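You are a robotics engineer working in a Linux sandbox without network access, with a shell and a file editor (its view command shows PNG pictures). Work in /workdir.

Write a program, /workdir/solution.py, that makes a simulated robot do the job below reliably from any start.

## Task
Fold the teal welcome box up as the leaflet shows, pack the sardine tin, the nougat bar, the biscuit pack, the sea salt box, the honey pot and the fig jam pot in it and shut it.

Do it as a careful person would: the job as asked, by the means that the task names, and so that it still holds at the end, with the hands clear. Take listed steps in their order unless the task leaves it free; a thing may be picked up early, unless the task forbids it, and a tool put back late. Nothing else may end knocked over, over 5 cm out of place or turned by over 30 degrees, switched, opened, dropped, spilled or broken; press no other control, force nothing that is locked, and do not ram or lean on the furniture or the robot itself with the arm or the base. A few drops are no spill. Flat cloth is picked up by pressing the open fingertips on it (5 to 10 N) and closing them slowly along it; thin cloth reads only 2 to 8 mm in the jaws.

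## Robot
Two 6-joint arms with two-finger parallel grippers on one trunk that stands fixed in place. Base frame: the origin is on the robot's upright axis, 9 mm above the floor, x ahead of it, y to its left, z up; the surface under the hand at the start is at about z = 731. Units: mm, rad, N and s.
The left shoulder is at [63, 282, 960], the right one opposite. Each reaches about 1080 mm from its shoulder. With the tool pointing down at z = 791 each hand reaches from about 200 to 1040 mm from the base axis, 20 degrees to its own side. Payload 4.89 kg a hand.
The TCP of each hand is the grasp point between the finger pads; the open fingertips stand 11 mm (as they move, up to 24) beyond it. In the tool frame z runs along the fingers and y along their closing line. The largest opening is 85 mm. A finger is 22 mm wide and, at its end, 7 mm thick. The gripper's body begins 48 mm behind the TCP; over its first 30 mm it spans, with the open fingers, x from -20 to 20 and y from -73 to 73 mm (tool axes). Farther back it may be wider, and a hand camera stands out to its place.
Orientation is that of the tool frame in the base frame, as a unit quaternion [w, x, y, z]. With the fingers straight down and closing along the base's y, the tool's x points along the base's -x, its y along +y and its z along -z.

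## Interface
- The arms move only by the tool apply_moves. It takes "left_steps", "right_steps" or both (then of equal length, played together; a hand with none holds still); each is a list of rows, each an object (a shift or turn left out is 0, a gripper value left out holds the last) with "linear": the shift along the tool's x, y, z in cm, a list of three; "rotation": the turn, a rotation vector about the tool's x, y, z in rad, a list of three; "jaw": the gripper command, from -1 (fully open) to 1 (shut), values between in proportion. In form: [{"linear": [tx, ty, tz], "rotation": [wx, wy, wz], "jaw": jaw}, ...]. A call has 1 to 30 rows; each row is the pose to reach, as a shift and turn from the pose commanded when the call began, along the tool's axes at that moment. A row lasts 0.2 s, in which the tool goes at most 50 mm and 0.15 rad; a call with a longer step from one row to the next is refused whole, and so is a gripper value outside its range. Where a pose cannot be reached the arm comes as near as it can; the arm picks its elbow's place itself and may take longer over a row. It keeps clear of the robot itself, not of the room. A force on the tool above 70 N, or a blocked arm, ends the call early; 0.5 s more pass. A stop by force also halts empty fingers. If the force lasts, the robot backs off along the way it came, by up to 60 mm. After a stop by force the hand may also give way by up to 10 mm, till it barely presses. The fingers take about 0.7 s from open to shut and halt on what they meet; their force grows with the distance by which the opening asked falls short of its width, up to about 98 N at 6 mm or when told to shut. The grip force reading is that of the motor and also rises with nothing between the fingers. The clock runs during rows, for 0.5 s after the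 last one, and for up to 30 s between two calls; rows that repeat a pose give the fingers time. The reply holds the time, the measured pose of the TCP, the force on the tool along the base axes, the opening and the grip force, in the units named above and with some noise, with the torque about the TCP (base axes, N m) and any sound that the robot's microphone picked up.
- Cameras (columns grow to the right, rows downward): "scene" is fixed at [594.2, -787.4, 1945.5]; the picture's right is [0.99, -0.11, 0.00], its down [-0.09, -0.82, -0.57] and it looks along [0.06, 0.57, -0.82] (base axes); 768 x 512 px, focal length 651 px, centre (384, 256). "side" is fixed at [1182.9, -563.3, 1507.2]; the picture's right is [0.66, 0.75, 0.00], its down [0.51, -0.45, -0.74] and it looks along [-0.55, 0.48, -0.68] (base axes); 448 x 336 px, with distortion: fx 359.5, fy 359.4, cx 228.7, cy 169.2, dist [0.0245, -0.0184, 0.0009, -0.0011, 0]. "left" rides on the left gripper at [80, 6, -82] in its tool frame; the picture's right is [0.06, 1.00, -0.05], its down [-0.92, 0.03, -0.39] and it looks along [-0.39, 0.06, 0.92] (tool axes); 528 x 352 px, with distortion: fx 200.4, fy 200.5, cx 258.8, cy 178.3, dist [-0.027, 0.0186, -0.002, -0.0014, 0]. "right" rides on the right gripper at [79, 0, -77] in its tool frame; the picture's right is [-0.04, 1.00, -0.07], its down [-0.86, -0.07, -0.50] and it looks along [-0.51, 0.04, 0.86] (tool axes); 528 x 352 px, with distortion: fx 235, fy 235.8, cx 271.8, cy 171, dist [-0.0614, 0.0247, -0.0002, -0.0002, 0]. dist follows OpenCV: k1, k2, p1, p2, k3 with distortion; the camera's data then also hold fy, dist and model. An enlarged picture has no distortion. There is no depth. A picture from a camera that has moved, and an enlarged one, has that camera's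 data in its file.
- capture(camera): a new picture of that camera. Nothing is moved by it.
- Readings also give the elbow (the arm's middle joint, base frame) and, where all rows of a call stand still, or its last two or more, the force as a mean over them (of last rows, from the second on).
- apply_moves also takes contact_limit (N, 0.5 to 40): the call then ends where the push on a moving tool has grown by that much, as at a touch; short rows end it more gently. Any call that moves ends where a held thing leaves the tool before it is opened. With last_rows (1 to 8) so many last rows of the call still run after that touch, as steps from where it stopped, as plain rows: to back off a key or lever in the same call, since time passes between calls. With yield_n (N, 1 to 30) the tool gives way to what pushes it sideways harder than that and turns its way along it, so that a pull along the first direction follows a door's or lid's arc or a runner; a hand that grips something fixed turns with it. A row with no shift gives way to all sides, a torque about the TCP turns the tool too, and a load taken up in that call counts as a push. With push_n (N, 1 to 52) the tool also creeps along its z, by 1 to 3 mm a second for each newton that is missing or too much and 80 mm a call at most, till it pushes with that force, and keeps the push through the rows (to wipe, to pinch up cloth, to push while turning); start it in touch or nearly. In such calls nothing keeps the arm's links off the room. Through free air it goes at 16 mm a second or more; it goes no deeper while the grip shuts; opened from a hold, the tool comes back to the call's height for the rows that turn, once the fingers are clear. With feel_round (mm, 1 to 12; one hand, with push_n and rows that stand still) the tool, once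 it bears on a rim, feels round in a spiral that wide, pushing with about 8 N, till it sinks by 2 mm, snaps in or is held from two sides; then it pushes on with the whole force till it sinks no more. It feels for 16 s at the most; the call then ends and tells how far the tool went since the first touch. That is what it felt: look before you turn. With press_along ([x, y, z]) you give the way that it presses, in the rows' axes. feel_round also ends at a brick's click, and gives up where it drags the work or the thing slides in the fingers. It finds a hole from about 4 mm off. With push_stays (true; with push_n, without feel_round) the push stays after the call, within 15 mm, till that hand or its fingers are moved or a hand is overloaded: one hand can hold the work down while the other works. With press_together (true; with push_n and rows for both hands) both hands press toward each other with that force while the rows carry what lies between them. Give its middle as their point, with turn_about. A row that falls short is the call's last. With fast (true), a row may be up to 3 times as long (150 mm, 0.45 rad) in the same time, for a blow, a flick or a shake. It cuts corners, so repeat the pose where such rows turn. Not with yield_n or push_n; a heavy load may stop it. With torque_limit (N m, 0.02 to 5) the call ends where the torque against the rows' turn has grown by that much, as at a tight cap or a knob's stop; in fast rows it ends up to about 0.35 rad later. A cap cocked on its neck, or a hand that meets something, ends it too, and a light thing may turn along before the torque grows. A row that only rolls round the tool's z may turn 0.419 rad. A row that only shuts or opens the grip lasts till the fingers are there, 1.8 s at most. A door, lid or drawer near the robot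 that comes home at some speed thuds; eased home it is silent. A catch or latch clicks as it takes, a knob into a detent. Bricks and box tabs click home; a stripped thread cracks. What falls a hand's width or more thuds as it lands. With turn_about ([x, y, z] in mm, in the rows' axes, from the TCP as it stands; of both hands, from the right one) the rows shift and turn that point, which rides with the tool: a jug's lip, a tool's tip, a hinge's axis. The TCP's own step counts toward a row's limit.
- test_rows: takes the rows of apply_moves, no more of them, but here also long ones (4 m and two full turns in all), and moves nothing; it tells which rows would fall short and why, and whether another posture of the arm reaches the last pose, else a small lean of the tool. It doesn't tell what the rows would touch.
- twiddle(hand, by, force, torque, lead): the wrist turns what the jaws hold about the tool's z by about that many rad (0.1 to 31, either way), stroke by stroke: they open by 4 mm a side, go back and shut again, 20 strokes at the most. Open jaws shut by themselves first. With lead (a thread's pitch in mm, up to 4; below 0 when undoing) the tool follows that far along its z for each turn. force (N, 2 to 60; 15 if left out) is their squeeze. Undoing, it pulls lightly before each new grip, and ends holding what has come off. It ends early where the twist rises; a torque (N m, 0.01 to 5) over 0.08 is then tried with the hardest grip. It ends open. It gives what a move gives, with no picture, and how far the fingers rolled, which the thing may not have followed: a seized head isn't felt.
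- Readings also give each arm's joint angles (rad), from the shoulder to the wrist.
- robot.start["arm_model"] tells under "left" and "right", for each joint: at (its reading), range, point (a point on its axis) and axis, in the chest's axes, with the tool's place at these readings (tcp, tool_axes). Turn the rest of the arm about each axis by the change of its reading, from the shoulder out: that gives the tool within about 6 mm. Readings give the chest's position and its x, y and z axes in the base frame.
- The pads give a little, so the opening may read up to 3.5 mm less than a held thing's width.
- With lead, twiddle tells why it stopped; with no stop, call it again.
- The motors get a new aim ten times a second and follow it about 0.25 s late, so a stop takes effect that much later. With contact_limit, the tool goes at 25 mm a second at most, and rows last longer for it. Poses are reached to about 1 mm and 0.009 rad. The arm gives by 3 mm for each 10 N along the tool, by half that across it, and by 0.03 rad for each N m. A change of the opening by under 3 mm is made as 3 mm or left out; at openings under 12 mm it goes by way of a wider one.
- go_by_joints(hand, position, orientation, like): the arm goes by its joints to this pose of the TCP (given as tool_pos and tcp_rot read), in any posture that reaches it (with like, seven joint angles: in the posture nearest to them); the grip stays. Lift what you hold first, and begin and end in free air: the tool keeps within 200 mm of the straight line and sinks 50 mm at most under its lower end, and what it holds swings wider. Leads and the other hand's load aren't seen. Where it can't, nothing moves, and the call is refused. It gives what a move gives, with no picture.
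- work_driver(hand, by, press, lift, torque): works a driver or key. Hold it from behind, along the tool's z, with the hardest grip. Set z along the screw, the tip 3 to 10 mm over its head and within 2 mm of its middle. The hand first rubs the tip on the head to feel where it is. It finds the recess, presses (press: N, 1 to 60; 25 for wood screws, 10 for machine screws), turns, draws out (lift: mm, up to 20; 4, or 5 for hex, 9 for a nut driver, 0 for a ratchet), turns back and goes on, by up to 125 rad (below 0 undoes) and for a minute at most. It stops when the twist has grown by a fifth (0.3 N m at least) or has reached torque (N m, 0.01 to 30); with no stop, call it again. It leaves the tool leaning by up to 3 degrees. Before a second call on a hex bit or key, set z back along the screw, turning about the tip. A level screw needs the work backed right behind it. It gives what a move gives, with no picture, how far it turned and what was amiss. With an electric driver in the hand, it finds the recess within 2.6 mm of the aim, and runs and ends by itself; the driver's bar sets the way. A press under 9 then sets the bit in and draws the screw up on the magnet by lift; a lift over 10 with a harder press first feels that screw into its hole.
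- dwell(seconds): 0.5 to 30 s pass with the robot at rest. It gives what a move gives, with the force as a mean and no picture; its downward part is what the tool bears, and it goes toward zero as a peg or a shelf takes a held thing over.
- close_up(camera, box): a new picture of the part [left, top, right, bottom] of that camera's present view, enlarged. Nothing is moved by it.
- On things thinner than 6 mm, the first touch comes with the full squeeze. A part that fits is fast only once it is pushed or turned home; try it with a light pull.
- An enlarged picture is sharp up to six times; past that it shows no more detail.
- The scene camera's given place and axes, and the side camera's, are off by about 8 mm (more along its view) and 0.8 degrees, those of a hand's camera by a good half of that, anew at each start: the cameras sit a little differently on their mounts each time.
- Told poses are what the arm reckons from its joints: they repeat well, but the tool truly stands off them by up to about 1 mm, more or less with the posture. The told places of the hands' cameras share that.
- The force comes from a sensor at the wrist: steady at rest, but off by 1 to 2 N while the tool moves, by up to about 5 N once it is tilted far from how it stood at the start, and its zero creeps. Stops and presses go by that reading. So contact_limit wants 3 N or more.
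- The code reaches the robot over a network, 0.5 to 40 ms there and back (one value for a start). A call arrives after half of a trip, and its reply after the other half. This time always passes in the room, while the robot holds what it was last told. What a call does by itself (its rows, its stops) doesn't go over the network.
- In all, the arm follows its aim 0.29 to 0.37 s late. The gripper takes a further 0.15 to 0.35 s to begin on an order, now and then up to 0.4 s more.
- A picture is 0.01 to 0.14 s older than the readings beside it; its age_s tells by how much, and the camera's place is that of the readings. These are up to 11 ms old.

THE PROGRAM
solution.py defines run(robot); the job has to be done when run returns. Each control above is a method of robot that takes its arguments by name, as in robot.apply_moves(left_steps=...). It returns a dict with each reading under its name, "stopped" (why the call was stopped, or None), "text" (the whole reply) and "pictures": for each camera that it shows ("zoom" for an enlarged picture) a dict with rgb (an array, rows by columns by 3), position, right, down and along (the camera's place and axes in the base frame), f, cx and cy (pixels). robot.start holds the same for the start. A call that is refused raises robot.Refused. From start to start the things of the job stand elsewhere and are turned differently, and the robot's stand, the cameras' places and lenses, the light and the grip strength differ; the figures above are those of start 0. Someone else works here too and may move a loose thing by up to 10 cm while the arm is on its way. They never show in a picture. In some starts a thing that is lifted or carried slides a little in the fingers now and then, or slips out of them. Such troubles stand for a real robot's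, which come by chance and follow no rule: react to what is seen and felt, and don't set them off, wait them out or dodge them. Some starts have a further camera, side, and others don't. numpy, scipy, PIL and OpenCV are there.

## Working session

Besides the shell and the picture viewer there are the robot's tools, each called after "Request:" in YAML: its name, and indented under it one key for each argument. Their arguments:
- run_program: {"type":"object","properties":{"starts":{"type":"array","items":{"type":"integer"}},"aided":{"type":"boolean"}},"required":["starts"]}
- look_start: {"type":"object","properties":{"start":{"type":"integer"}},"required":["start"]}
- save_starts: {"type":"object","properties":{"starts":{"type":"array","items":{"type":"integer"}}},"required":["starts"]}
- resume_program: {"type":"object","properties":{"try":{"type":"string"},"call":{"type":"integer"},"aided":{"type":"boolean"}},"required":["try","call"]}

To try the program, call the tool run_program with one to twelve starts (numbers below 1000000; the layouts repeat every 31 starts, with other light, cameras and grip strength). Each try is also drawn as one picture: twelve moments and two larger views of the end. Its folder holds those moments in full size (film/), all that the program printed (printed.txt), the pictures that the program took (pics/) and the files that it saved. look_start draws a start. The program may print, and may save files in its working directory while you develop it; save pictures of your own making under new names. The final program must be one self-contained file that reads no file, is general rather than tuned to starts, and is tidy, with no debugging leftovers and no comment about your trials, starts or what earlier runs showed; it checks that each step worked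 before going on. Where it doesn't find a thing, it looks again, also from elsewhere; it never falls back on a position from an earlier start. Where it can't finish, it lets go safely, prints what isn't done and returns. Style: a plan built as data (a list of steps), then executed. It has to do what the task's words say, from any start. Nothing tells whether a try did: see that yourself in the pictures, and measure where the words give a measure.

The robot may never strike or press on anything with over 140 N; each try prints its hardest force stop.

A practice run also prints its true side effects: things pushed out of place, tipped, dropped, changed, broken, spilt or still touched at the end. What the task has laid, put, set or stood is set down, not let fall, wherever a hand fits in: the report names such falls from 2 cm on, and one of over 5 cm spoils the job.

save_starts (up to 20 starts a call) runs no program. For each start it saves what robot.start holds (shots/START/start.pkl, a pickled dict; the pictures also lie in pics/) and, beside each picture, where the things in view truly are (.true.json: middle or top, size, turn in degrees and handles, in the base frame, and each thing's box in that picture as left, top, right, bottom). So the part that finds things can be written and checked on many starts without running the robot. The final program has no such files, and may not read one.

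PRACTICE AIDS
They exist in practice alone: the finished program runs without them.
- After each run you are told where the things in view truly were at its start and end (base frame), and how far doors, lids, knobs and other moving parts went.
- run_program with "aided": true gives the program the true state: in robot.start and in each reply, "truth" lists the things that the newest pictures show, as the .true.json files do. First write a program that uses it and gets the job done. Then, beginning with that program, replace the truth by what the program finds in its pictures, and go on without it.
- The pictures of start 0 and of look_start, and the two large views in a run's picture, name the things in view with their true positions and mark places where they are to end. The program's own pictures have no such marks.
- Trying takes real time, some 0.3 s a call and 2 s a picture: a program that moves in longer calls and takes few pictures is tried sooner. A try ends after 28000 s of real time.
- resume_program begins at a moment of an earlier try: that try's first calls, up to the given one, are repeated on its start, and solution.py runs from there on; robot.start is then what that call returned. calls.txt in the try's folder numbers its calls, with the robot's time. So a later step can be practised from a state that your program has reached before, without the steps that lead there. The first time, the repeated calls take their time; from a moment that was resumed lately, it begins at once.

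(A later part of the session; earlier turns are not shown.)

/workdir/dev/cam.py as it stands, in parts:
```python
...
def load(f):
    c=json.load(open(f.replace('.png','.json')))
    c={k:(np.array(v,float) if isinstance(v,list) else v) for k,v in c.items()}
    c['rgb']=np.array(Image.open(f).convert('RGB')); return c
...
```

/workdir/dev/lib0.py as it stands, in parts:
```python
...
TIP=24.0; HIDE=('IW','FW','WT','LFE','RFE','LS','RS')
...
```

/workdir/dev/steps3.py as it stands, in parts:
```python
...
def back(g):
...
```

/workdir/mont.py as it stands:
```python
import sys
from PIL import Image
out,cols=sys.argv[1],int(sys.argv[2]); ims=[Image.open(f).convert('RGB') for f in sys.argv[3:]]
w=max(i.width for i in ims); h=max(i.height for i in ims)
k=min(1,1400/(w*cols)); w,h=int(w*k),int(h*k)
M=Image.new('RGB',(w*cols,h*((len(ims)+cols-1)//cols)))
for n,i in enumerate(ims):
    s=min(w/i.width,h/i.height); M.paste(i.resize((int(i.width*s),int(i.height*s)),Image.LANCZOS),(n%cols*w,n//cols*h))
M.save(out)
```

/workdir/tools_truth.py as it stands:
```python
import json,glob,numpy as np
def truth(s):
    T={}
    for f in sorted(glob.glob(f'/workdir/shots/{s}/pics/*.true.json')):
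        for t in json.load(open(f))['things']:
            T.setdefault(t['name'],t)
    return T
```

Request:
resume_program:
  try: "040_start13"
  call: 256
  aided: true

```text
start 13: the program ran to its end; ended at 503 s after 24 calls; force stops 0; side effects: none; picture: runs/041_start13/film.png
truly, at the start (base frame, mm): teal welcome box middle [711.0, 33.0, 740.0], turned -177.0 degrees; sardine tin middle [1054.0, -274.0, 750.0], turned 179.0 degrees; teal welcome box inside top [712.0, 31.0, 741.0], turned -177.0 degrees; nougat bar middle [750.0, 278.0, 749.0], turned 88.0 degrees; biscuit pack middle [780.0, -466.0, 753.0], turned 120.0 degrees; sea salt box middle [948.0, -241.0, 756.0], turned -77.0 degrees; honey pot middle [706.0, 401.0, 758.0], turned 107.0 degrees; fig jam pot middle [630.0, 349.0, 758.0], turned -138.0 degrees; teal welcome box inner wall middle [702.0, 199.0, 740.0], turned to -0.0 degrees (shut 90.0, open 0.0); teal welcome box wall top middle [704.0, 172.0, 740.0], turned to -0.0 degrees (shut 90.0, open 0.0); teal welcome box front wall middle [705.0, 144.0, 740.0], turned to -0.0 degrees (shut 90.0, open 0.0); teal welcome box right front ear middle [584.0, 139.0, 740.0], turned to -0.0 degrees (shut 90.0, open 0.0); teal welcome box left front ear middle [826.0, 152.0, 740.0], turned to -0.0 degrees (shut 90.0, open 0.0); teal welcome box right side middle [590.0, 26.0, 740.0], turned to -0.0 degrees (shut 90.0, open 0.0); tennis ball middle [895.0, 422.0, 775.0], turned -29.0 degrees; teal welcome box left side middle [832.0, 40.0, 740.0], turned to 0.0 degrees (shut 90.0, open 0.0)
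truly, at the end (base frame, mm): teal welcome box middle [710.0, 40.0, 740.0], turned -177.0 degrees; sardine tin middle [746.0, 77.0, 753.0], turned -177.0 degrees; teal welcome box inside top [710.0, 38.0, 741.0], turned -177.0 degrees; nougat bar middle [738.0, -22.0, 752.0], turned -177.0 degrees; biscuit pack middle [661.0, 73.0, 756.0], turned -177.0 degrees; sea salt box middle [661.0, -1.0, 759.0], turned -87.0 degrees; honey pot middle [769.0, 24.0, 761.0], turned 112.0 degrees; fig jam pot middle [719.0, 22.0, 761.0], turned -129.0 degrees; teal welcome box wall top middle [705.0, 123.0, 789.0], turned to 90.0 degrees (shut 90.0, open 0.0); teal welcome box front wall middle [705.0, 126.0, 764.0], turned to 89.4 degrees (shut 90.0, open 0.0); teal welcome box inner wall middle [705.0, 119.0, 765.0], turned to 89.1 degrees (shut 90.0, open 0.0); teal welcome box lid flap middle [705.0, 115.0, 763.0], turned to 85.3 degrees (shut 90.0, open 0.0); teal welcome box lid middle [710.0, 33.0, 786.0], turned to 94.4 degrees (shut 90.0, open 0.0); teal welcome box left front ear middle [772.0, 127.0, 764.0], turned to 89.6 degrees (shut 90.0, open 0.0); teal welcome box right front ear middle [638.0, 119.0, 764.0], turned to 89.6 degrees (shut 90.0, open 0.0); teal welcome box back wall middle [714.0, -48.0, 764.0], turned to 87.5 degrees (shut 90.0, open 0.0)
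truly, parts that move: teal welcome box inner wall turns from 90 (shut) to 0 (open) degrees: -0 at the start, -0 to 89.1 on the way, 89.1 at the end; teal welcome box wall top turns from 90 (shut) to 0 (open) degrees: -0 at the start, -0 to 90 on the way, 90 at the end; teal welcome box front wall turns from 90 (shut) to 0 (open) degrees: -0 at the start, -0 to 89.4 on the way, 89.4 at the end; teal welcome box right front ear turns from 90 (shut) to 0 (open) degrees: -0 at the start, -0 to 89.6 on the way, 89.6 at the end; teal welcome box left front ear turns from 90 (shut) to 0 (open) degrees: -0 at the start, -0 to 89.6 on the way, 89.6 at the end; teal welcome box right side turns from 90 (shut) to 0 (open) degrees: -0 at the start, -0 to 89.8 on the way, 89.8 at the end; teal welcome box left side turns from 90 (shut) to 0 (open) degrees: 0 at the start, 0 to 0 on the way, 0 at the end; teal welcome box lid flap turns from 90 (shut) to 0 (open) degrees: 58.7 at the start, 58.6 to 105.5 on the way, 85.3 at the end
60 t471 l tip[  -1.  -108.5   81.5] err[-1.  -0.3  0.4] F[ 0.3  0.1 -0.2] w0.0 LID=65 LF=59 BW=90 RLW=90 LLW=90 box[0. 0. 2.] -177.0 tilt0
70 t472 l tip[  -0.9 -103.8   75.8] err[-0.9 -0.2 -0. ] F[-0.7 -0.9  0.6] w0.0 LID=65 LF=66 BW=90 RLW=90 box[0. 0. 2.] -177.0 tilt0
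80 t474 l tip[ -0.9 -99.2  72.1] err[-0.9 -1.   0.7] F[ 0.2 -1.4  0.1] w0.0 LID=65 LF=75 BW=90 RLW=90 box[0. 0. 2.] -177.0 tilt0
90 t474 l tip[ -0.9 -92.5  68. ] err[-0.9 -0.4  0. ] F[-1.4 -1.7  0.2] w0.0 LF=86 LID=65 BW=90 RLW=90 box[0. 0. 2.] -177.0 tilt0
100 t476 l tip[ -0.8 -86.3  65.2] err[-0.8 -0.9 -0.5] F[ 1.  -2.2  0.4] w0.0 LF=96 LID=65 BW=90 RLW=90 box[0. 0. 2.] -177.0 tilt0
106 t476 l tip[ -0.7 -82.6  64.8] err[-0.7 -1.3 -0.1] F[-0.2 -2.6 -0.5] w0.0 LF=101 LID=64 BW=90 RLW=90 box[0. 0. 2.] -177.0 tilt0
72 t478 l tip[ -0.4 -82.3  64.6] err[-0.4 -1.  -0.3] F[ 0.  -1.8 -0.3] w0.0 r tip[ 0.3  8.8 84. ] err[0.3 1.6 1. ] F[0.1 6.  2.8] w0.0 LF=105 LID=68 BW=90 RLW=90 box[0. 0. 2.] -177.0 tilt0
76 t479 l tip[ -0.4 -82.6  64.7] err[-0.4 -1.2 -0.2] F[ 0.2 -2.3 -1.4] w0.0 r tip[ 0.2  6.1 78.7] err[0.2 0.9 1. ] F[1.7 5.3 3.9] w0.0 LF=106 LID=72 BW=90 RLW=90 box[0. 0. 2.] -177.0 tilt0
80 t480 l tip[ -0.5 -83.2  63.8] err[-0.5 -1.9 -1. ] F[ 1.2 -5.2 -0.1] w0.0 r tip[ 0.1  5.3 75.4] err[0.1 1.7 3. ] F[0.4 6.7 8.4] w0.0 LF=105 LID=74 BW=90 RLW=90 box[0. 0. 2.] -177.0 tilt0
84 t481 l tip[ -0.6 -84.5  62.6] err[-0.6 -3.2 -2.2] F[-0.  -8.2  0. ] w0.0 r tip[-0.   4.3 72.3] err[-0.   2.3  5.3] F[ 3.5 10.  13.2] w0.0 LF=103 LID=76 BW=90 RLW=90 box[-1.   0.1  2. ] -177.0 tilt0
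off t482 r tip[ 0.1  2.2 66.8] err[ 0.1  0.2 -0.1] F[-0.9  2.6  2.3] w0.0 LID=81 LF=96 BW=90 RLW=90 box[-1.   0.1  2. ] -177.0 tilt0
60 t488 l tip[ -0.8 -56.   60.8] err[-0.8 -1.   0.8] F[-0.1  0.   1.4] w0.0 LF=89 LID=90 LLW=90 RLW=89 box[-1.   0.1  2. ] -177.0 tilt0
56 t489 l tip[ -1.1 -55.8  56.6] err[-1.1 -0.8  0.6] F[-0.1  0.1  1.3] w0.0 LF=88 LID=91 LLW=90 RLW=89 box[-1.   0.1  2. ] -177.0 tilt0
53 t490 l tip[ -0.9 -55.7  53.5] err[-0.9 -0.7  0.5] F[0.  0.3 0.8] w0.0 LF=88 LID=92 LLW=90 RLW=89 box[-1.   0.1  2. ] -177.0 tilt0
50 t491 l tip[ -0.9 -55.9  50.9] err[-0.9 -0.9  0.9] F[0.  0.2 1.3] w0.0 LF=87 LID=93 LLW=90 RLW=89 box[-1.   0.1  2. ] -177.0 tilt0
47 t492 l tip[ -0.8 -56.   48. ] err[-0.8 -1.   1. ] F[-0.4  0.2  1.3] w0.0 LF=85 LID=94 LLW=90 RLW=89 box[-1.   0.1  2. ] -177.0 tilt0
LF=85 LID=94 BW=88 LLW=90 box[-1.   0.1  2. ] -177.0 tilt0
  zoom  LF=85 LID=94 BW=88 box[-1.   0.1  2. ] -177.0 tilt0
```

```bash
cd /workdir
python3 mont.py pics/m0.png 1 $(ls runs/041*/pics/*zoom.png | tail -1)
```

```text
(no output)
```

View /workdir/pics/m0.png

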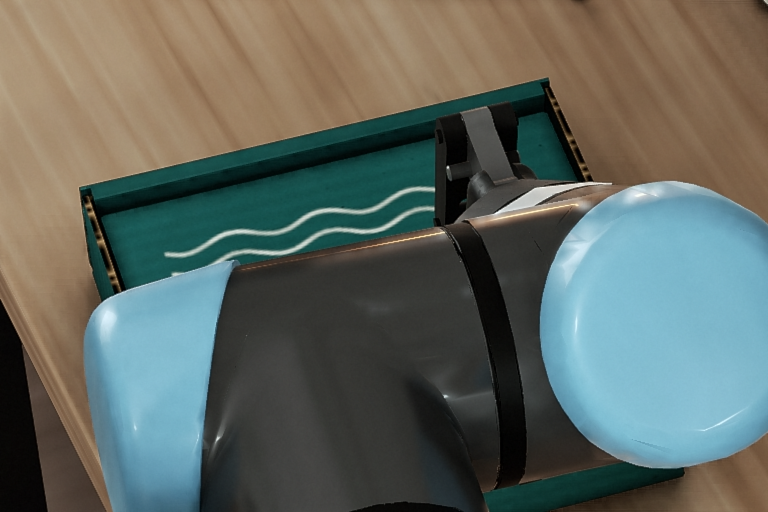

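```bash
cd /workdir; mkdir -p src
cat > src/p1_core.py <<'E'
"""Fold the teal welcome box, pack six things in it and shut it.

Most poses are given in the box frame: its origin lies on the table under the middle of the box's
floor, x points to the robot, y to the lid (the robot's right) and z up. Units: mm, degrees, N.
A pose is (fingertip, rotation matrix, opening); an opening of None leaves the jaws as they are.
"""
from dataclasses import dataclass, replace
from itertools import product

import cv2
import numpy as np
from scipy.optimize import least_squares
from scipy.spatial.transform import Rotation

X, Y, Z = np.eye(3)
HANDS = ("left", "right")
OTHER = {"left": "right", "right": "left"}
SIDE = {"left": -1, "right": 1}


class Trouble(Exception):
    """A step did not work."""


class Dropped(Trouble):
    """The carried thing left the fingers."""


# ---------------------------------------------------------------------------------- geometry

def vec(*values):
    return np.array(values, float)


def cos_sin(angle):
    return np.cos(np.radians(angle)), np.sin(np.radians(angle))


def heading(v):
    return np.degrees(np.arctan2(v[1], v[0]))


def wrap(angle, period=360):
    return (angle + period / 2) % period - period / 2


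def turn(axis, angle):
    return Rotation.from_rotvec(np.radians(angle) * axis).as_matrix()


def upright(angle):
    """The direction in the y-z plane that lies this far above +y."""
    return vec(0, *cos_sin(angle))


def tool(spin=0.0, lean_x=0.0, lean_y=0.0):
    """Fingers down, the camera turned from +x by spin, the wrist leaning toward +x and +y."""
    return turn(vec(-lean_y, lean_x, 0), 1) @ turn(Z, spin) @ np.diag([1.0, -1.0, -1.0])


def spin_and_lean(rot):
    """The inverse of tool()."""
    up = -rot[:, 2]
    lean = np.degrees(np.arccos(np.clip(up[2], -1, 1))) * up[:2] / max(np.hypot(*up[:2]), 1e-9)
    return vec(heading(turn(vec(lean[1], -lean[0], 0), 1) @ rot[:, 0]), *lean)


@dataclass
class Frame:
    """An upright frame, given in the robot's base frame."""
    origin: np.ndarray
    yaw: float

    @property
    def rot(self):
        c, s = cos_sin(self.yaw)
        return np.array([[c, -s, 0], [s, c, 0], [0, 0, 1]])

    def to_base(self, points):
        return self.origin + np.asarray(points, float) @ self.rot.T

    def from_base(self, points):
        return (points - self.origin) @ self.rot

    def moved(self, x, y, yaw=0.0, z=0.0):
        return Frame(self.to_base((x, y, z)), self.yaw + yaw)


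# ---------------------------------------------------------------------------------- the robot

PAD = 11.0  # half the width of a finger
SHUT_TIP = np.array([(x, side * y, z) for x in (-PAD, PAD) for side in (-1, 1)
                     for y, z in ((7, 0), (12.5, -6))])
WRIST, WRIST_OFFSET, WRIST_LINK, ARM_SPAN = 242.0, 133.6, 100.0, 806.0


def tip_length(gap):
    """How far the fingertips stand beyond the TCP at this opening."""
    return np.sqrt(57.15 ** 2 - (gap / 2 - 5.2) ** 2) - 32.9


def against(point, normal, rot):
    """The pose in which the shut fingers just touch a face at this point."""
    corners = SHUT_TIP @ rot.T
    height = corners @ normal
    weight = np.exp((height.min() - height) / 1.5)
    touching = weight @ corners / weight.sum()
    return point - touching - normal * (height.min() - touching @ normal), rot, 0


class Arms:
    """Moves the hands along lists of poses in the box frame."""

    def __init__(self, robot):
        self.robot = robot
        self.state = robot.start
        self.frame = Frame(vec(760, 0, 740), 180.0)
        chest, axes = vec(*self.state["chest position"]), np.array(self.state["chest axes"])
        self.shoulder = {hand: chest + robot.start["arm_model"][hand]["point"][0] @ axes for hand in HANDS}
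        self.aim = {hand: self.tcp(hand) for hand in HANDS}
        self.gap = {hand: min(self.width(hand), 85.0) for hand in HANDS}
        self.pressing = set()
        self.clicks = 0

    def tcp(self, hand):
        w, x, y, z = self.state[hand + "_tcp_rot"]
        return vec(*self.state[hand + "_tool_pos"]), Rotation.from_quat([x, y, z, w]).as_matrix()

    def pose(self, hand):
        """The measured fingertip and rotation."""
        tcp, rot = self.tcp(hand)
        return self.frame.from_base(tcp + tip_length(self.gap[hand]) * rot[:, 2]), self.frame.rot.T @ rot

    def width(self, hand):
        return self.state[hand + "_width"]

    def force(self, hand):
        return vec(*self.state[hand + "_wrist_force"]) @ self.frame.rot

    def posture(self, hand, tcp, rot):
        """The arm's heading, its stretch and its last joint's angle at a pose in the base frame."""
        wrist = tcp - WRIST * rot[:, 2] - self.shoulder[hand]
        offset = SIDE[hand] * WRIST_OFFSET
        ahead = np.sqrt(max(wrist[:2] @ wrist[:2] - offset ** 2, 1.0))
        pan = heading(wrist) - heading((ahead, offset))
        across = vec(*cos_sin(pan + 90), 0)
        link = np.cross(rot[:, 2], across)
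        link /= np.linalg.norm(link)
        stretch = np.linalg.norm(wrist - offset * across - WRIST_LINK * link)
        return pan, stretch, heading(-link @ rot)

    def lack(self, hand, pose, frame=None):
        """How much too far away a pose is; below zero it can be reached."""
        frame = frame or self.frame
        rot = frame.rot @ pose[1]
        tcp = frame.to_base(pose[0]) - tip_length(pose[2] or 0) * rot[:, 2]
        _, stretch, roll = self.posture(hand, tcp, rot)
        return stretch - ARM_SPAN if abs(roll) < 168 else np.inf

    def least_lean(self, hand, path_of):
        """The least lean toward the robot at which the hand reaches all of path_of(lean)."""
        for lean in range(0, 31, 3):
            if all(self.lack(hand, pose) < 0 for pose in path_of(lean)):
                return lean
        raise Trouble(f"the {hand} hand cannot reach its work")

    def _rows(self, paths, step):
        """Cut equally long lists of poses into rows (tcp, rotation, opening) in the base frame."""
        def numbers(hand, tip, rot, gap):
            home = self.posture(hand, tip - tip_length(gap) * rot[:, 2], rot)[0] + 180
            spin, *lean = spin_and_lean(rot)
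            return vec(*tip, home + wrap(spin - home), *lean, gap)

        now = {}
        for hand in paths:
            tcp, rot = self.aim[hand]
            now[hand] = numbers(hand, tcp + tip_length(self.gap[hand]) * rot[:, 2], rot, self.gap[hand])
        rows = {hand: [] for hand in paths}
        for poses in zip(*paths.values()):
            goal, count = {}, 1
            for hand, (tip, rot, gap) in zip(paths, poses):
                self.gap[hand] = self.gap[hand] if gap is None else float(np.clip(gap, 0, 85))
                goal[hand] = numbers(hand, self.frame.to_base(tip), self.frame.rot @ rot, self.gap[hand])
                change = goal[hand] - now[hand]
                spin, lean = np.radians([abs(change[3]), np.hypot(*change[4:6])])
                angle = np.sqrt(spin ** 2 + lean ** 2 + spin * lean)
                length = np.linalg.norm(change[:3]) + 24 * angle + 0.15 * abs(change[6])
                count = max(count, int(np.ceil(max(length / step, angle / 0.14))))
            for hand, pose in zip(paths, poses):
                for q in np.linspace(now[hand], goal[hand], count + 1)[1:]:
                    rot = tool(*q[3:6])
                    rows[hand].append((q[:3] - tip_length(q[6]) * rot[:, 2], rot,
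                                       None if pose[2] is None else self.gap[hand]))
            now = goal
        return rows

    def _step(self, hand, row):
        tcp, rot = self.aim[hand]
        step = {"linear": (rot.T @ (row[0] - tcp) / 10).tolist(),
                "rotation": Rotation.from_matrix(rot.T @ row[1]).as_rotvec().tolist()}
        return step if row[2] is None else {**step, "jaw": 1 - 2 * row[2] / 85}

    def move_together(self, paths, step=45.0, wait=0, carrying=False, **options):
        rows = {hand: path + path[-1:] * wait for hand, path in self._rows(paths, step).items()}
        while any(rows.values()):
            steps = {hand + "_steps": [self._step(hand, row) for row in rows[hand][:30]] for hand in rows}
            self.state = self.robot.apply_moves(**steps, **options)
            stopped, text = self.state["stopped"], self.state["text"]
            self.clicks += sum(line.count("click") for line in text.splitlines() if line.startswith("heard"))
            short = "out of reach" in text or "passed its limit" in text
            for hand in rows:
                lost_aim = stopped or short or "push_n" in options
                self.aim[hand] = self.tcp(hand) if lost_aim else rows[hand][:30][-1][:2]
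            done = 30
            if stopped and "held thing" in stopped:
                if carrying:
                    raise Dropped("it slipped out of the fingers")
                # Card that lay against both fingers counts as held: go on from that row.
                done = int(stopped.split()[3].rstrip(":")) - 1
            elif stopped or short:
                raise Trouble(stopped or "a pose was out of reach")
            rows = {hand: path[min(done, len(path) - bool(stopped)):] for hand, path in rows.items()}

    def move(self, hand, *poses, **options):
        self.move_together({hand: poses}, **options)

    def settle(self, hand):
        """In free air: count further moves from where the hand really is."""
        self.aim[hand] = self.tcp(hand)

    def route(self, hand, pose, height):
        """Straight up to the height, across, and straight down to the pose."""
        tip, rot = self.pose(hand)
        return [(vec(*tip[:2], max(tip[2], height)), rot, None),
                (vec(*pose[0][:2], max(pose[0][2], height)), pose[1], pose[2]), pose]

    def travel(self, hand, pose, height=95.0, **options):
        self.move(hand, *self.route(hand, pose, height), wait=1, **options)
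        self.settle(hand)

    def rest_pose(self, hand):
        """Out of the other hand's way, with a view of the hand's own half of the table."""
        place = self.frame.from_base(vec(600, -SIDE[hand] * 400, self.frame.origin[2] + 330))
        return place, self.frame.rot.T @ tool(180, -10), 85

    def rest(self, *hands, height=180.0):
        self.move_together({hand: self.route(hand, self.rest_pose(hand), height) for hand in hands}, wait=1)
        for hand in hands:
            self.settle(hand)

    def touch(self, hand, place, rot):
        """Set the shut fingers on the flat card; returns the force reading from before the touch."""
        self.travel(hand, against(vec(*place, 14), Z, rot))
        free = self.force(hand)
        for depth in (-3, -7, -11):
            self.move(hand, against(vec(*place, depth), Z, rot), step=4)
            if (self.force(hand) - free)[2] > 5:
                return free
        raise Trouble("the card is not felt where it was seen")

    def press(self, hand, place, rot, force):
        """Hold the card down, with no sideways push, until the hand is moved again."""
        free, shift = self.touch(hand, place, rot), np.zeros(3)
        self.settle(hand)
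        self.pressing.add(hand)
        for _ in range(3):
            self.move(hand, (self.pose(hand)[0] + shift, rot, None), wait=4,
                      push_n=force, push_stays=True, press_along=(-Z @ rot).tolist())
            felt = self.force(hand) - free
            if np.hypot(*felt[:2]) < 3 and felt[2] > 0.8 * force:
                break
            shift = vec(*felt[:2], 0) / 3.5

    def lift_off(self, hand):
        if hand in self.pressing:
            self.pressing.remove(hand)
            self.settle(hand)
            tip, rot = self.pose(hand)
            self.move(hand, (tip + 100 * Z, rot, None), step=25, wait=1)
            self.settle(hand)

E
cat > src/p3_fold.py <<'E'

# ---------------------------------------------------------------------------------- folding

PRY_GAP = 26.0
GIVE = 0.36  # mm that a hand gives way for each newton across it
FLOOR_HOLD = ((0, -50), tool(-90, 0, -8))


def pry_poses(hand):
    """Where the fingers stand, upright, to lift the far side, the front and the lid off the table."""
    return {"far side": (vec(-SIDE_EDGE - 18, SIDE[hand] * 45, 0), tool(), PRY_GAP),
            "front": (vec(0, FRONT_EDGE - 18, 0), tool(-90), PRY_GAP),
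            "lid": (vec(0, FLAP_EDGE + 18, 0), tool(-90), PRY_GAP)}


def pry(arms, hand, edge, inward, lean, rot, lift, push):
    """Get the fingers under a flat panel: one drags its edge up, the other takes it over lower down.

    The wrist leans along `lean` meanwhile. Returns the edge's point as it was felt.
    """
    half = PRY_GAP / 2 + 7
    sense = -lean @ np.cross(Z, inward)
    first, second = (PAD * inward - half * lean) @ rot, (PAD * inward + half * lean) @ rot
    roll = np.degrees(np.arcsin(lift / (2 * half)))
    level = turn(Z, -4 * sense) @ rot
    raised = turn(inward, roll * sense) @ level
    swapped = turn(inward, roll * sense) @ turn(Z, 4 * sense) @ rot

    def corner_at(point, pose_rot=level, corner=first):
        return point - pose_rot @ corner, pose_rot, PRY_GAP

    start = edge - half * lean
    arms.travel(hand, corner_at(start - 7 * inward + 8 * Z))
    arms.move(hand, corner_at(start - 7 * inward - Z), corner_at(start + 3 * inward - Z), step=4)
    felt = arms.pose(hand)[0] + level @ first
    pressed = felt + inward * push * GIVE
    beside = pressed + 2 * half * cos_sin(roll)[0] * lean
    arms.move(hand, corner_at(pressed - 0.3 * Z),
              corner_at(pressed + (lift + 0.5) * Z + 0.7 * inward, raised),
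              corner_at(beside + Z + 0.7 * inward, swapped, second), step=2.2)
    return felt + half * lean


def hold_floor(job, hand):
    """Hold the flat blank down, the wrist leaning out of the other hand's way."""
    if hand not in job.arms.pressing:
        job.arms.lift_off(OTHER[hand])
        job.arms.travel(OTHER[hand], (vec(-30, -SIDE[hand] * 150, 150), tool(0, 10), PRY_GAP))
        place = vec(0, SIDE[hand] * 58, 0)
        lean = job.arms.least_lean(hand, lambda lean: [(place, tool(0, lean, SIDE[hand] * 25), 0)])
        job.arms.press(hand, place[:2], tool(0, lean, SIDE[hand] * 25), 50)
        job.eyes.track_box(OTHER[hand])


def angle_from_above(job, hand, panel, point):
    """Hover with the camera over the point and measure the panel's angle."""
    place = point + vec(-35, 0, 55)
    lean = job.arms.least_lean(hand, lambda lean: [(place, tool(0, lean), 0)])
    job.arms.travel(hand, (place, tool(0, lean), None), 80)
    return job.eyes.measure_angle(hand, panel)


def fold_side(job, panel, sign):
    """Lift a side wall and bend it well past upright, so that it stays up when it springs back."""
    arms, rot = job.arms, tool()
    free_hands = [hand for hand in HANDS if hand not in arms.pressing]
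    hand = min(free_hands, key=lambda hand: arms.lack(hand, pry_poses(hand)["far side"]))
    hold_floor(job, OTHER[hand])
    y, hinge, depth, bend = SIDE[hand] * 45, HALF_X, 9.0, 156

    def on_face(angle, radius, gap=None, deeper=0.0):
        c, s = cos_sin(angle)
        return vec(sign * (hinge + PAD + radius * c + 1.5 * s), y, 1.5 + radius * s - 1.5 * c - deeper), rot, gap

    def under_edge(angle):
        c, s = cos_sin(angle)
        return vec(sign * (hinge + PAD + 46.5 * c + 1.5 * s), y, 49.5 * s - 7), rot, None

    for push in (12, 15, 18, 20):
        if job.angles[panel] < 15:
            edge = pry(arms, hand, vec(sign * SIDE_EDGE, y, 0), -sign * X, SIDE[hand] * Y, rot, 7, push)
            hinge = sign * edge[0] - WALL
        else:
            arms.travel(hand, (vec(sign * (SIDE_EDGE + 16), y, 4), rot, PRY_GAP), 75)
        arms.move(hand, *map(under_edge, (12, 20, 30, 40, 50, 60)), on_face(75, 40), on_face(90, 37))
        arms.move(hand, on_face(95, 39, 0))
        for _ in range(6):
            arms.move(hand, *(on_face(angle, 40) for angle in (112, 125, 140)), on_face(bend, 40, None, depth), step=15)
            lag = arms.pose(hand)[0][2] - on_face(bend, 40)[0][2]
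            if lag < 2 - depth:
                break
            depth = min(14.0, depth + 0.7 * (lag - 2.7))
        arms.move(hand, *(on_face(angle, 37) for angle in (120, 100, 80, 65)))
        if angle_from_above(job, hand, panel, vec(sign * HALF_X, y, 50)) > 83:
            return
        bend += 3 * (job.angles[panel] > 15)
    raise Trouble(f"the {panel} does not stay up")


def fold_ear(job, panel, sign, hand):
    """Swing an ear of a standing side wall inward, far enough to stay across the box."""
    arms, end, bend = job.arms, SIDE[hand], 160
    hinge = vec(sign * HALF_X, end * EAR_HINGE, 22)

    def on_face(angle, lean, radius=38):
        c, s = cos_sin(angle)
        normal = vec(sign * c, end * s, 0)
        return against(hinge + radius * vec(-sign * s, end * c, 0) + 1.5 * normal, normal, tool(0, lean))

    lean = arms.least_lean(hand, lambda lean: [(on_face(-55, lean)[0] + 60 * Z, tool(0, lean), 0)])
    for _ in range(3):
        start = max(job.angles[panel] - 35, -55) if job.angles[panel] > 20 else -55
        arms.travel(hand, on_face(start, lean), 75)
        angles = [*np.arange(start + 15, bend, 15), *[bend, 140, 120, 140] * 3, *np.linspace(bend, 60, 6)]
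        arms.move(hand, *(on_face(angle, lean) for angle in angles), step=25)
        if angle_from_above(job, hand, panel, vec(sign * 70, end * 100, 50)) > (80 if hand == "left" else 84):
            return
        bend += 4
    raise Trouble(f"the {panel} does not stay in")


def hook_front(job):
    """Lift the front panel, bend its top over first and then raise the wall; returns its hinge's y."""
    arms, rot = job.arms, tool(-90)
    for push in (12, 15, 18):
        hinge = pry(arms, "left", vec(0, FRONT_EDGE, 0), Y, X, rot, 12, push)[1] - HALF_Y - FRONT_EDGE

        def circle(angle, radius=78, y=0.0, z=1.5):
            return y - radius * cos_sin(angle)[0], z + radius * cos_sin(angle)[1]

        way = [(-100 * cos_sin(angle)[0], 103 * cos_sin(angle)[1] - 12) for angle in (12, 20, 28)]
        way += [circle(angle, 53, -46, 2 - (angle - 40) / 12) for angle in (50, 65, 76)]
        way += [*map(circle, (52, 62, 72, 82, 90, 100, 110, 117)), (41, 60), (43, 50), (43, 50), (43, 50), (41, 60)]
        way += [*map(circle, (117, 100, 85)), (-30, 78), (-60, 75), (-70, 110)]
        arms.move("left", *((vec(0, hinge + y - PAD, z), rot, None) for y, z in way))
        arms.move("left", (vec(0, hinge - 90, 110), tool(0, 0, -30), 47), wait=1)
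        arms.settle("left")
        if job.eyes.measure_front("left") > 20:
            return hinge
    raise Trouble("the front wall does not come up")


def roll_front(job):
    """Roll the inner wall over the ears and pinch it home, till its tabs click into the floor."""
    arms = job.arms
    hinge = hook_front(job)

    def inner_tip(y, z, lean, gap):
        return vec(0, hinge + y, z) - gap / 2 * upright(lean), tool(0, 0, -lean), gap

    def folding(angle, lean):
        c, s = cos_sin(angle)
        y = 6.8 + 33 * c + s
        return inner_tip(y, 50.7 - 33 * s - 1.5 * c, lean, (y + 2.5) / cos_sin(lean)[0])

    clicks = arms.clicks
    for _ in range(2):
        arms.travel("left", inner_tip(-60, 75, 30, 47), 100)
        over = ((-30, 77), (-10, 78), (10, 75), (26, 66), (35, 57), (39, 49))
        arms.move("left", *(inner_tip(y, z, 30, 47) for y, z in over), step=7)
        for angle, lean in ((15, 24), (30, 18), (45, 12), (60, 6)):
            arms.move("left", folding(angle, lean), step=3, wait=1)
        for y, z in ((22, 17), (19, 17), (16, 18), (13, 19), (10, 20), (7, 21)):
            arms.move("left", inner_tip(y, z, 0, y + 1.5), step=3, wait=2)
        arms.move("left", inner_tip(12, 21, 0, 20), wait=3)
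        top = vec(0, hinge + 11, 0)
        arms.move("left", inner_tip(12, 70, 0, 20), (top + 70 * Z, tool(), 0), step=20, wait=2)
        arms.move("left", (top + 40 * Z, tool(), None), step=5)
        arms.move("left", (top + 90 * Z, tool(), None))
        if arms.clicks >= clicks + 2:
            job.angles.update(dict.fromkeys(LOCKED, 90.0))
            return
    raise Trouble("the inner wall's tabs did not click home")


def hold_tray(job, force):
    """Hold the tray down with the left hand, just behind the front wall."""
    if "right" in job.arms.pressing:
        job.arms.lift_off("right")
        job.arms.travel("right", (vec(-30, 180, 150), tool(0, 10), 0))
    if "left" not in job.arms.pressing:
        job.arms.press("left", *FLOOR_HOLD, force)
        job.eyes.track_box("right")


def raise_back(job):
    """Lift the lid by its end and swing it up, which bends the back wall upright."""
    arms, rot = job.arms, tool(-90)
    corner = vec(0, -PAD, 14) @ rot

    def at_edge(angle, lean, radius):
        leaning = turn(X, -lean) @ rot
        return HALF_Y * Y + radius * upright(angle) - leaning @ corner, leaning, None

    arc = [(20, 35), (30, 30), (45, 20), (60, 10), (75, 5)]
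    for push in (8, 11, 14):
        length = pry(arms, "right", vec(0, FLAP_EDGE, 0), -Y, X, rot, 14, push)[1] - HALF_Y
        way = [(8, 0), (9, 35), *arc, (90, 0), (90, 0), (90, 0), *arc[::-1]]
        arms.move("right", *(at_edge(angle, lean, length - 2.8) for angle, lean in way),
                  at_edge(18, 35, length + 30), step=25)
        arms.travel("right", (vec(0, 330, 230), tool(0, 0, 25), 85), 200)
        if job.eyes.measure_angle("right", "back wall") > 12:
            return
    raise Trouble("the back wall does not come up")


LID_PLANE = 96.7  # y of the lid while it is held upright


def wing_path(sign, lean, angles):
    """The left fingers' poses on the outer face of a wing of the upright lid."""
    poses = []
    for angle in angles:
        c, s = cos_sin(angle)
        normal = vec(sign * s, c, 0)
        point = vec(sign * (LID_HALF + 30 * c), LID_PLANE - 30 * s, 155) + 1.5 * normal
        poses.append(against(point, normal, turn(X, 45) @ tool(0, lean)))
    return poses


def wing_lean(arms):
    return arms.least_lean("left", lambda lean: [(vec(-135, 135, 215), turn(X, 45) @ tool(0, lean), 0)])


def take_lid(job):
    """Scoop the leaning lid up between the right fingers and grip it upright, across the flap's crease."""
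    arms = job.arms
    rot = tool(0, wing_lean(arms))
    low = min(job.angles["back wall"] - 8, 14)

    def lower_tip(angle, tilt, depth, gap=85):
        lean = 90 - angle + tilt
        point = vec(0, HALF_Y, 1.5) + (FLAP_EDGE - HALF_Y - depth) * upright(angle) + 1.5 * upright(angle - 90)
        return point - gap / 2 * upright(-lean), turn(X, -lean) @ rot, gap

    way = [(40, -30, -12), (26, -30, -12), (low, -30, -12), (low, -25, 15), (24, -15, 15), (36, -5, 15),
           (48, 0, 25), (60, 0, 35), (72, 0, 45, 60), (82, 0, 55, 20)]
    arms.move("right", *(lower_tip(*point) for point in way), step=30)
    grip = vec(0, LID_PLANE, 197.5)
    arms.move("right", (grip, rot, 12), (grip, rot, 0), wait=4)
    if not 1.5 < arms.width("right") < 5:
        raise Trouble("the lid is not between the fingers")
    job.angles.update({"back wall": 76.0, "lid": 14.0})
    arms.lift_off("left")


def fold_wing(job, panel, sign):
    """Hook a wing forward by its top edge, then bend it almost flat onto the lid."""
    arms, bend = job.arms, 165
    lean = wing_lean(arms)
    rot = turn(X, 45) @ tool(0, lean)

    def beside(out, y, z):
        return vec(sign * (LID_HALF + out), LID_PLANE + y, z), rot, 0

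    for _ in range(3):
        arms.travel("left", beside(45, -90, 210), 200)
        if job.angles[panel] < 55:
            hook = (40, 35, 215), (40, 35, 181), (42, 5, 179), (34, -20, 170), (22, -28, 158)
            arms.move("left", beside(*hook[0]))
            arms.move("left", *(beside(*point) for point in hook[1:]), step=8)
        else:
            arms.move("left", *wing_path(sign, lean, [50]))
        angles = [*np.linspace(90, bend, 6), *[140, 115, 140, bend] * 3, *np.linspace(bend, 65, 6)]
        arms.move("left", *wing_path(sign, lean, angles), step=15)
        arms.move("left", beside(35, -90, 200), (vec(sign * LID_HALF - 55, -10, 200), rot, 0), wait=1)
        if job.eyes.measure_angle("left", panel) > 86:
            return
        bend += 4
    raise Trouble(f"the {panel} does not stay in")


def fold_flap(job):
    """Take the flap alone and turn it over while the lid is laid back; it is left springy."""
    arms = job.arms
    rot = tool(0, wing_lean(arms))
    hold_tray(job, 20)
    x, y, z = arms.pose("right")[0]
    arms.move("right", (vec(x, y - 3, z), rot, 12), wait=3)
    arms.move("right", (vec(x, y - 3, 226), rot, 12), (vec(x, y, 226), rot, 0), step=20, wait=4)
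    start = heading((y - HALF_Y, 211))

    def holding(lid, flap, gap=None, out=14):
        along = lid + 90 - start + flap
        return vec(x, HALF_Y, 1.5) + 211.3 * upright(lid) + out * upright(along), turn(X, along - 90) @ rot, gap

    way = (70, 20), (60, 32), (50, 45), (42, 58), (35, 70), (27, 85), (20, 100), (17, 117)
    arms.move("right", *(holding(*point) for point in way), step=15)
    held = 1.5 < arms.width("right") < 6
    arms.move("right", holding(20, 100), holding(24, 80), holding(27, 58), step=15)
    arms.move("right", holding(27, 58, 50), wait=3)
    arms.move("right", holding(27, 58, 50, 70))
    arms.travel("right", (vec(20, 250, 230), tool(0, 15), 85), 200)
    job.angles.update({"lid": 3.0, "flap": 58.0})
    job.eyes.measure_angle("right", "back wall")
    if not held or job.eyes.measure_angle("right", "flap") < 35:
        raise Trouble("the flap is not folded")
    arms.lift_off("left")


def shut_lid(job):
    """The right hand swings the lid down while the left tucks the flap in and then presses it flush."""
    arms, facing = job.arms, tool(-90, 0, -6)

    def on_lid(wall, lid, radius, lean=45):
        normal = upright(wall + lid - 90)
        point = vec(0, HALF_Y, 1.5) + WALL * upright(wall) + radius * upright(wall + lid) + 1.5 * normal
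        return against(point, normal, tool(0, 0, lean))

    def face_at(y, z):
        return vec(0, y, z) + PAD * facing[:, 0], facing, 0

    def on_flap(flap):
        tip = vec(0, HALF_Y, 1.5 + WALL) + LID * upright(158) + FLAP * upright(158 + flap) + 1.5 * upright(68 + flap)
        return face_at(tip[1], tip[2] - 7)

    for _ in range(3):
        arms.travel("left", (vec(-30, -90, 170), tool(0, 10), 0), 170)
        job.eyes.track_box("left")
        arms.travel("left", face_at(-125, 85), 120)
        low = min(job.angles["back wall"] - 6, 18)
        arms.travel("right", on_lid(low, 3, 215, 60), 200)
        arms.move("right", on_lid(low, 3, 150, 60), step=20)
        way = (35, 6, 150, 55), (55, 10, 150), (75, 14, 150), (86, 22, 150), (89, 35, 140), (89, 45, 120), (89, 55, 100), (89, 70, 80)
        arms.move("right", *(on_lid(*point) for point in way), step=15)
        arms.move("left", *map(on_flap, (50, 60, 70, 80, 90, 100)), face_at(-73, 62), step=5)
        arms.move_together({"right": [on_lid(89, 76, 80), on_lid(89, 80, 80), on_lid(89, 85, 80)],
                            "left": [face_at(-73, 56), face_at(-74, 56), face_at(-76, 56)]}, step=2.5)
        arms.move("left", face_at(-95, 57), step=8)
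        arms.travel("left", (vec(0, -55, 100), tool(-90), 0), 105)
        free = arms.force("left")
        for z in (74, 66, 58, 52.5):
            arms.move("left", (vec(0, -55, z), tool(-90), 0), step=6)
            if (arms.force("left") - free)[2] > 6:
                break
        arms.move_together({hand: [(arms.pose(hand)[0] + vec(0, SIDE[hand] * 70, 70), arms.pose(hand)[1], 0),
                                   (vec(0, SIDE[hand] * 260, 220), arms.pose(hand)[1], 0)] for hand in HANDS}, step=25)
        arms.rest("right")
        arms.travel("left", (vec(60, -110, 150), tool(-45, 15, -15), 85), 150)
        if job.eyes.lid_is_shut("left"):
            return
    raise Trouble("the lid does not stay shut")

E
python3 - <<'E'
from tools_truth import *
for i in range(40):
    T=truth(i)
    for n,t in T.items():
        if 'welcome' not in n and n not in('sardine tin','nougat bar','biscuit pack','sea salt box','honey pot','fig jam pot') and (i<4 or 'ball' not in n and 'dish' not in n): print(i,t)
E
python3 -c "
import json,glob
for f in glob.glob('/workdir/shots/*/pics/*.true.json'):
    for t in json.load(open(f))['things']:
        if 'dish' in t['name']: print(f,t)
" | head -3
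```

```text
/workdir/shots/35/pics/000_side.true.json {'name': 'grey lost property dish', 'centre': [873.0, 403.0, 758.0], 'size': [98.0, 98.0, 24.0], 'yaw': -93.0, 'tilt': 0, 'foot_top_z': [746.0, 770.0], 'box': [221, 126, 243, 141]}
/workdir/shots/35/pics/000_scene.true.json {'name': 'grey lost property dish', 'centre': [873.0, 403.0, 758.0], 'size': [98.0, 98.0, 24.0], 'yaw': -93.0, 'tilt': 0, 'foot_top_z': [746.0, 770.0], 'box': [386, 140, 429, 176]}
/workdir/shots/35/pics/000_right.true.json {'name': 'grey lost property dish', 'centre': [873.0, 403.0, 758.0], 'size': [98.0, 98.0, 24.0], 'yaw': -93.0, 'tilt': 0, 'foot_top_z': [746.0, 770.0], 'box': [502, 228, 534, 255]}
```

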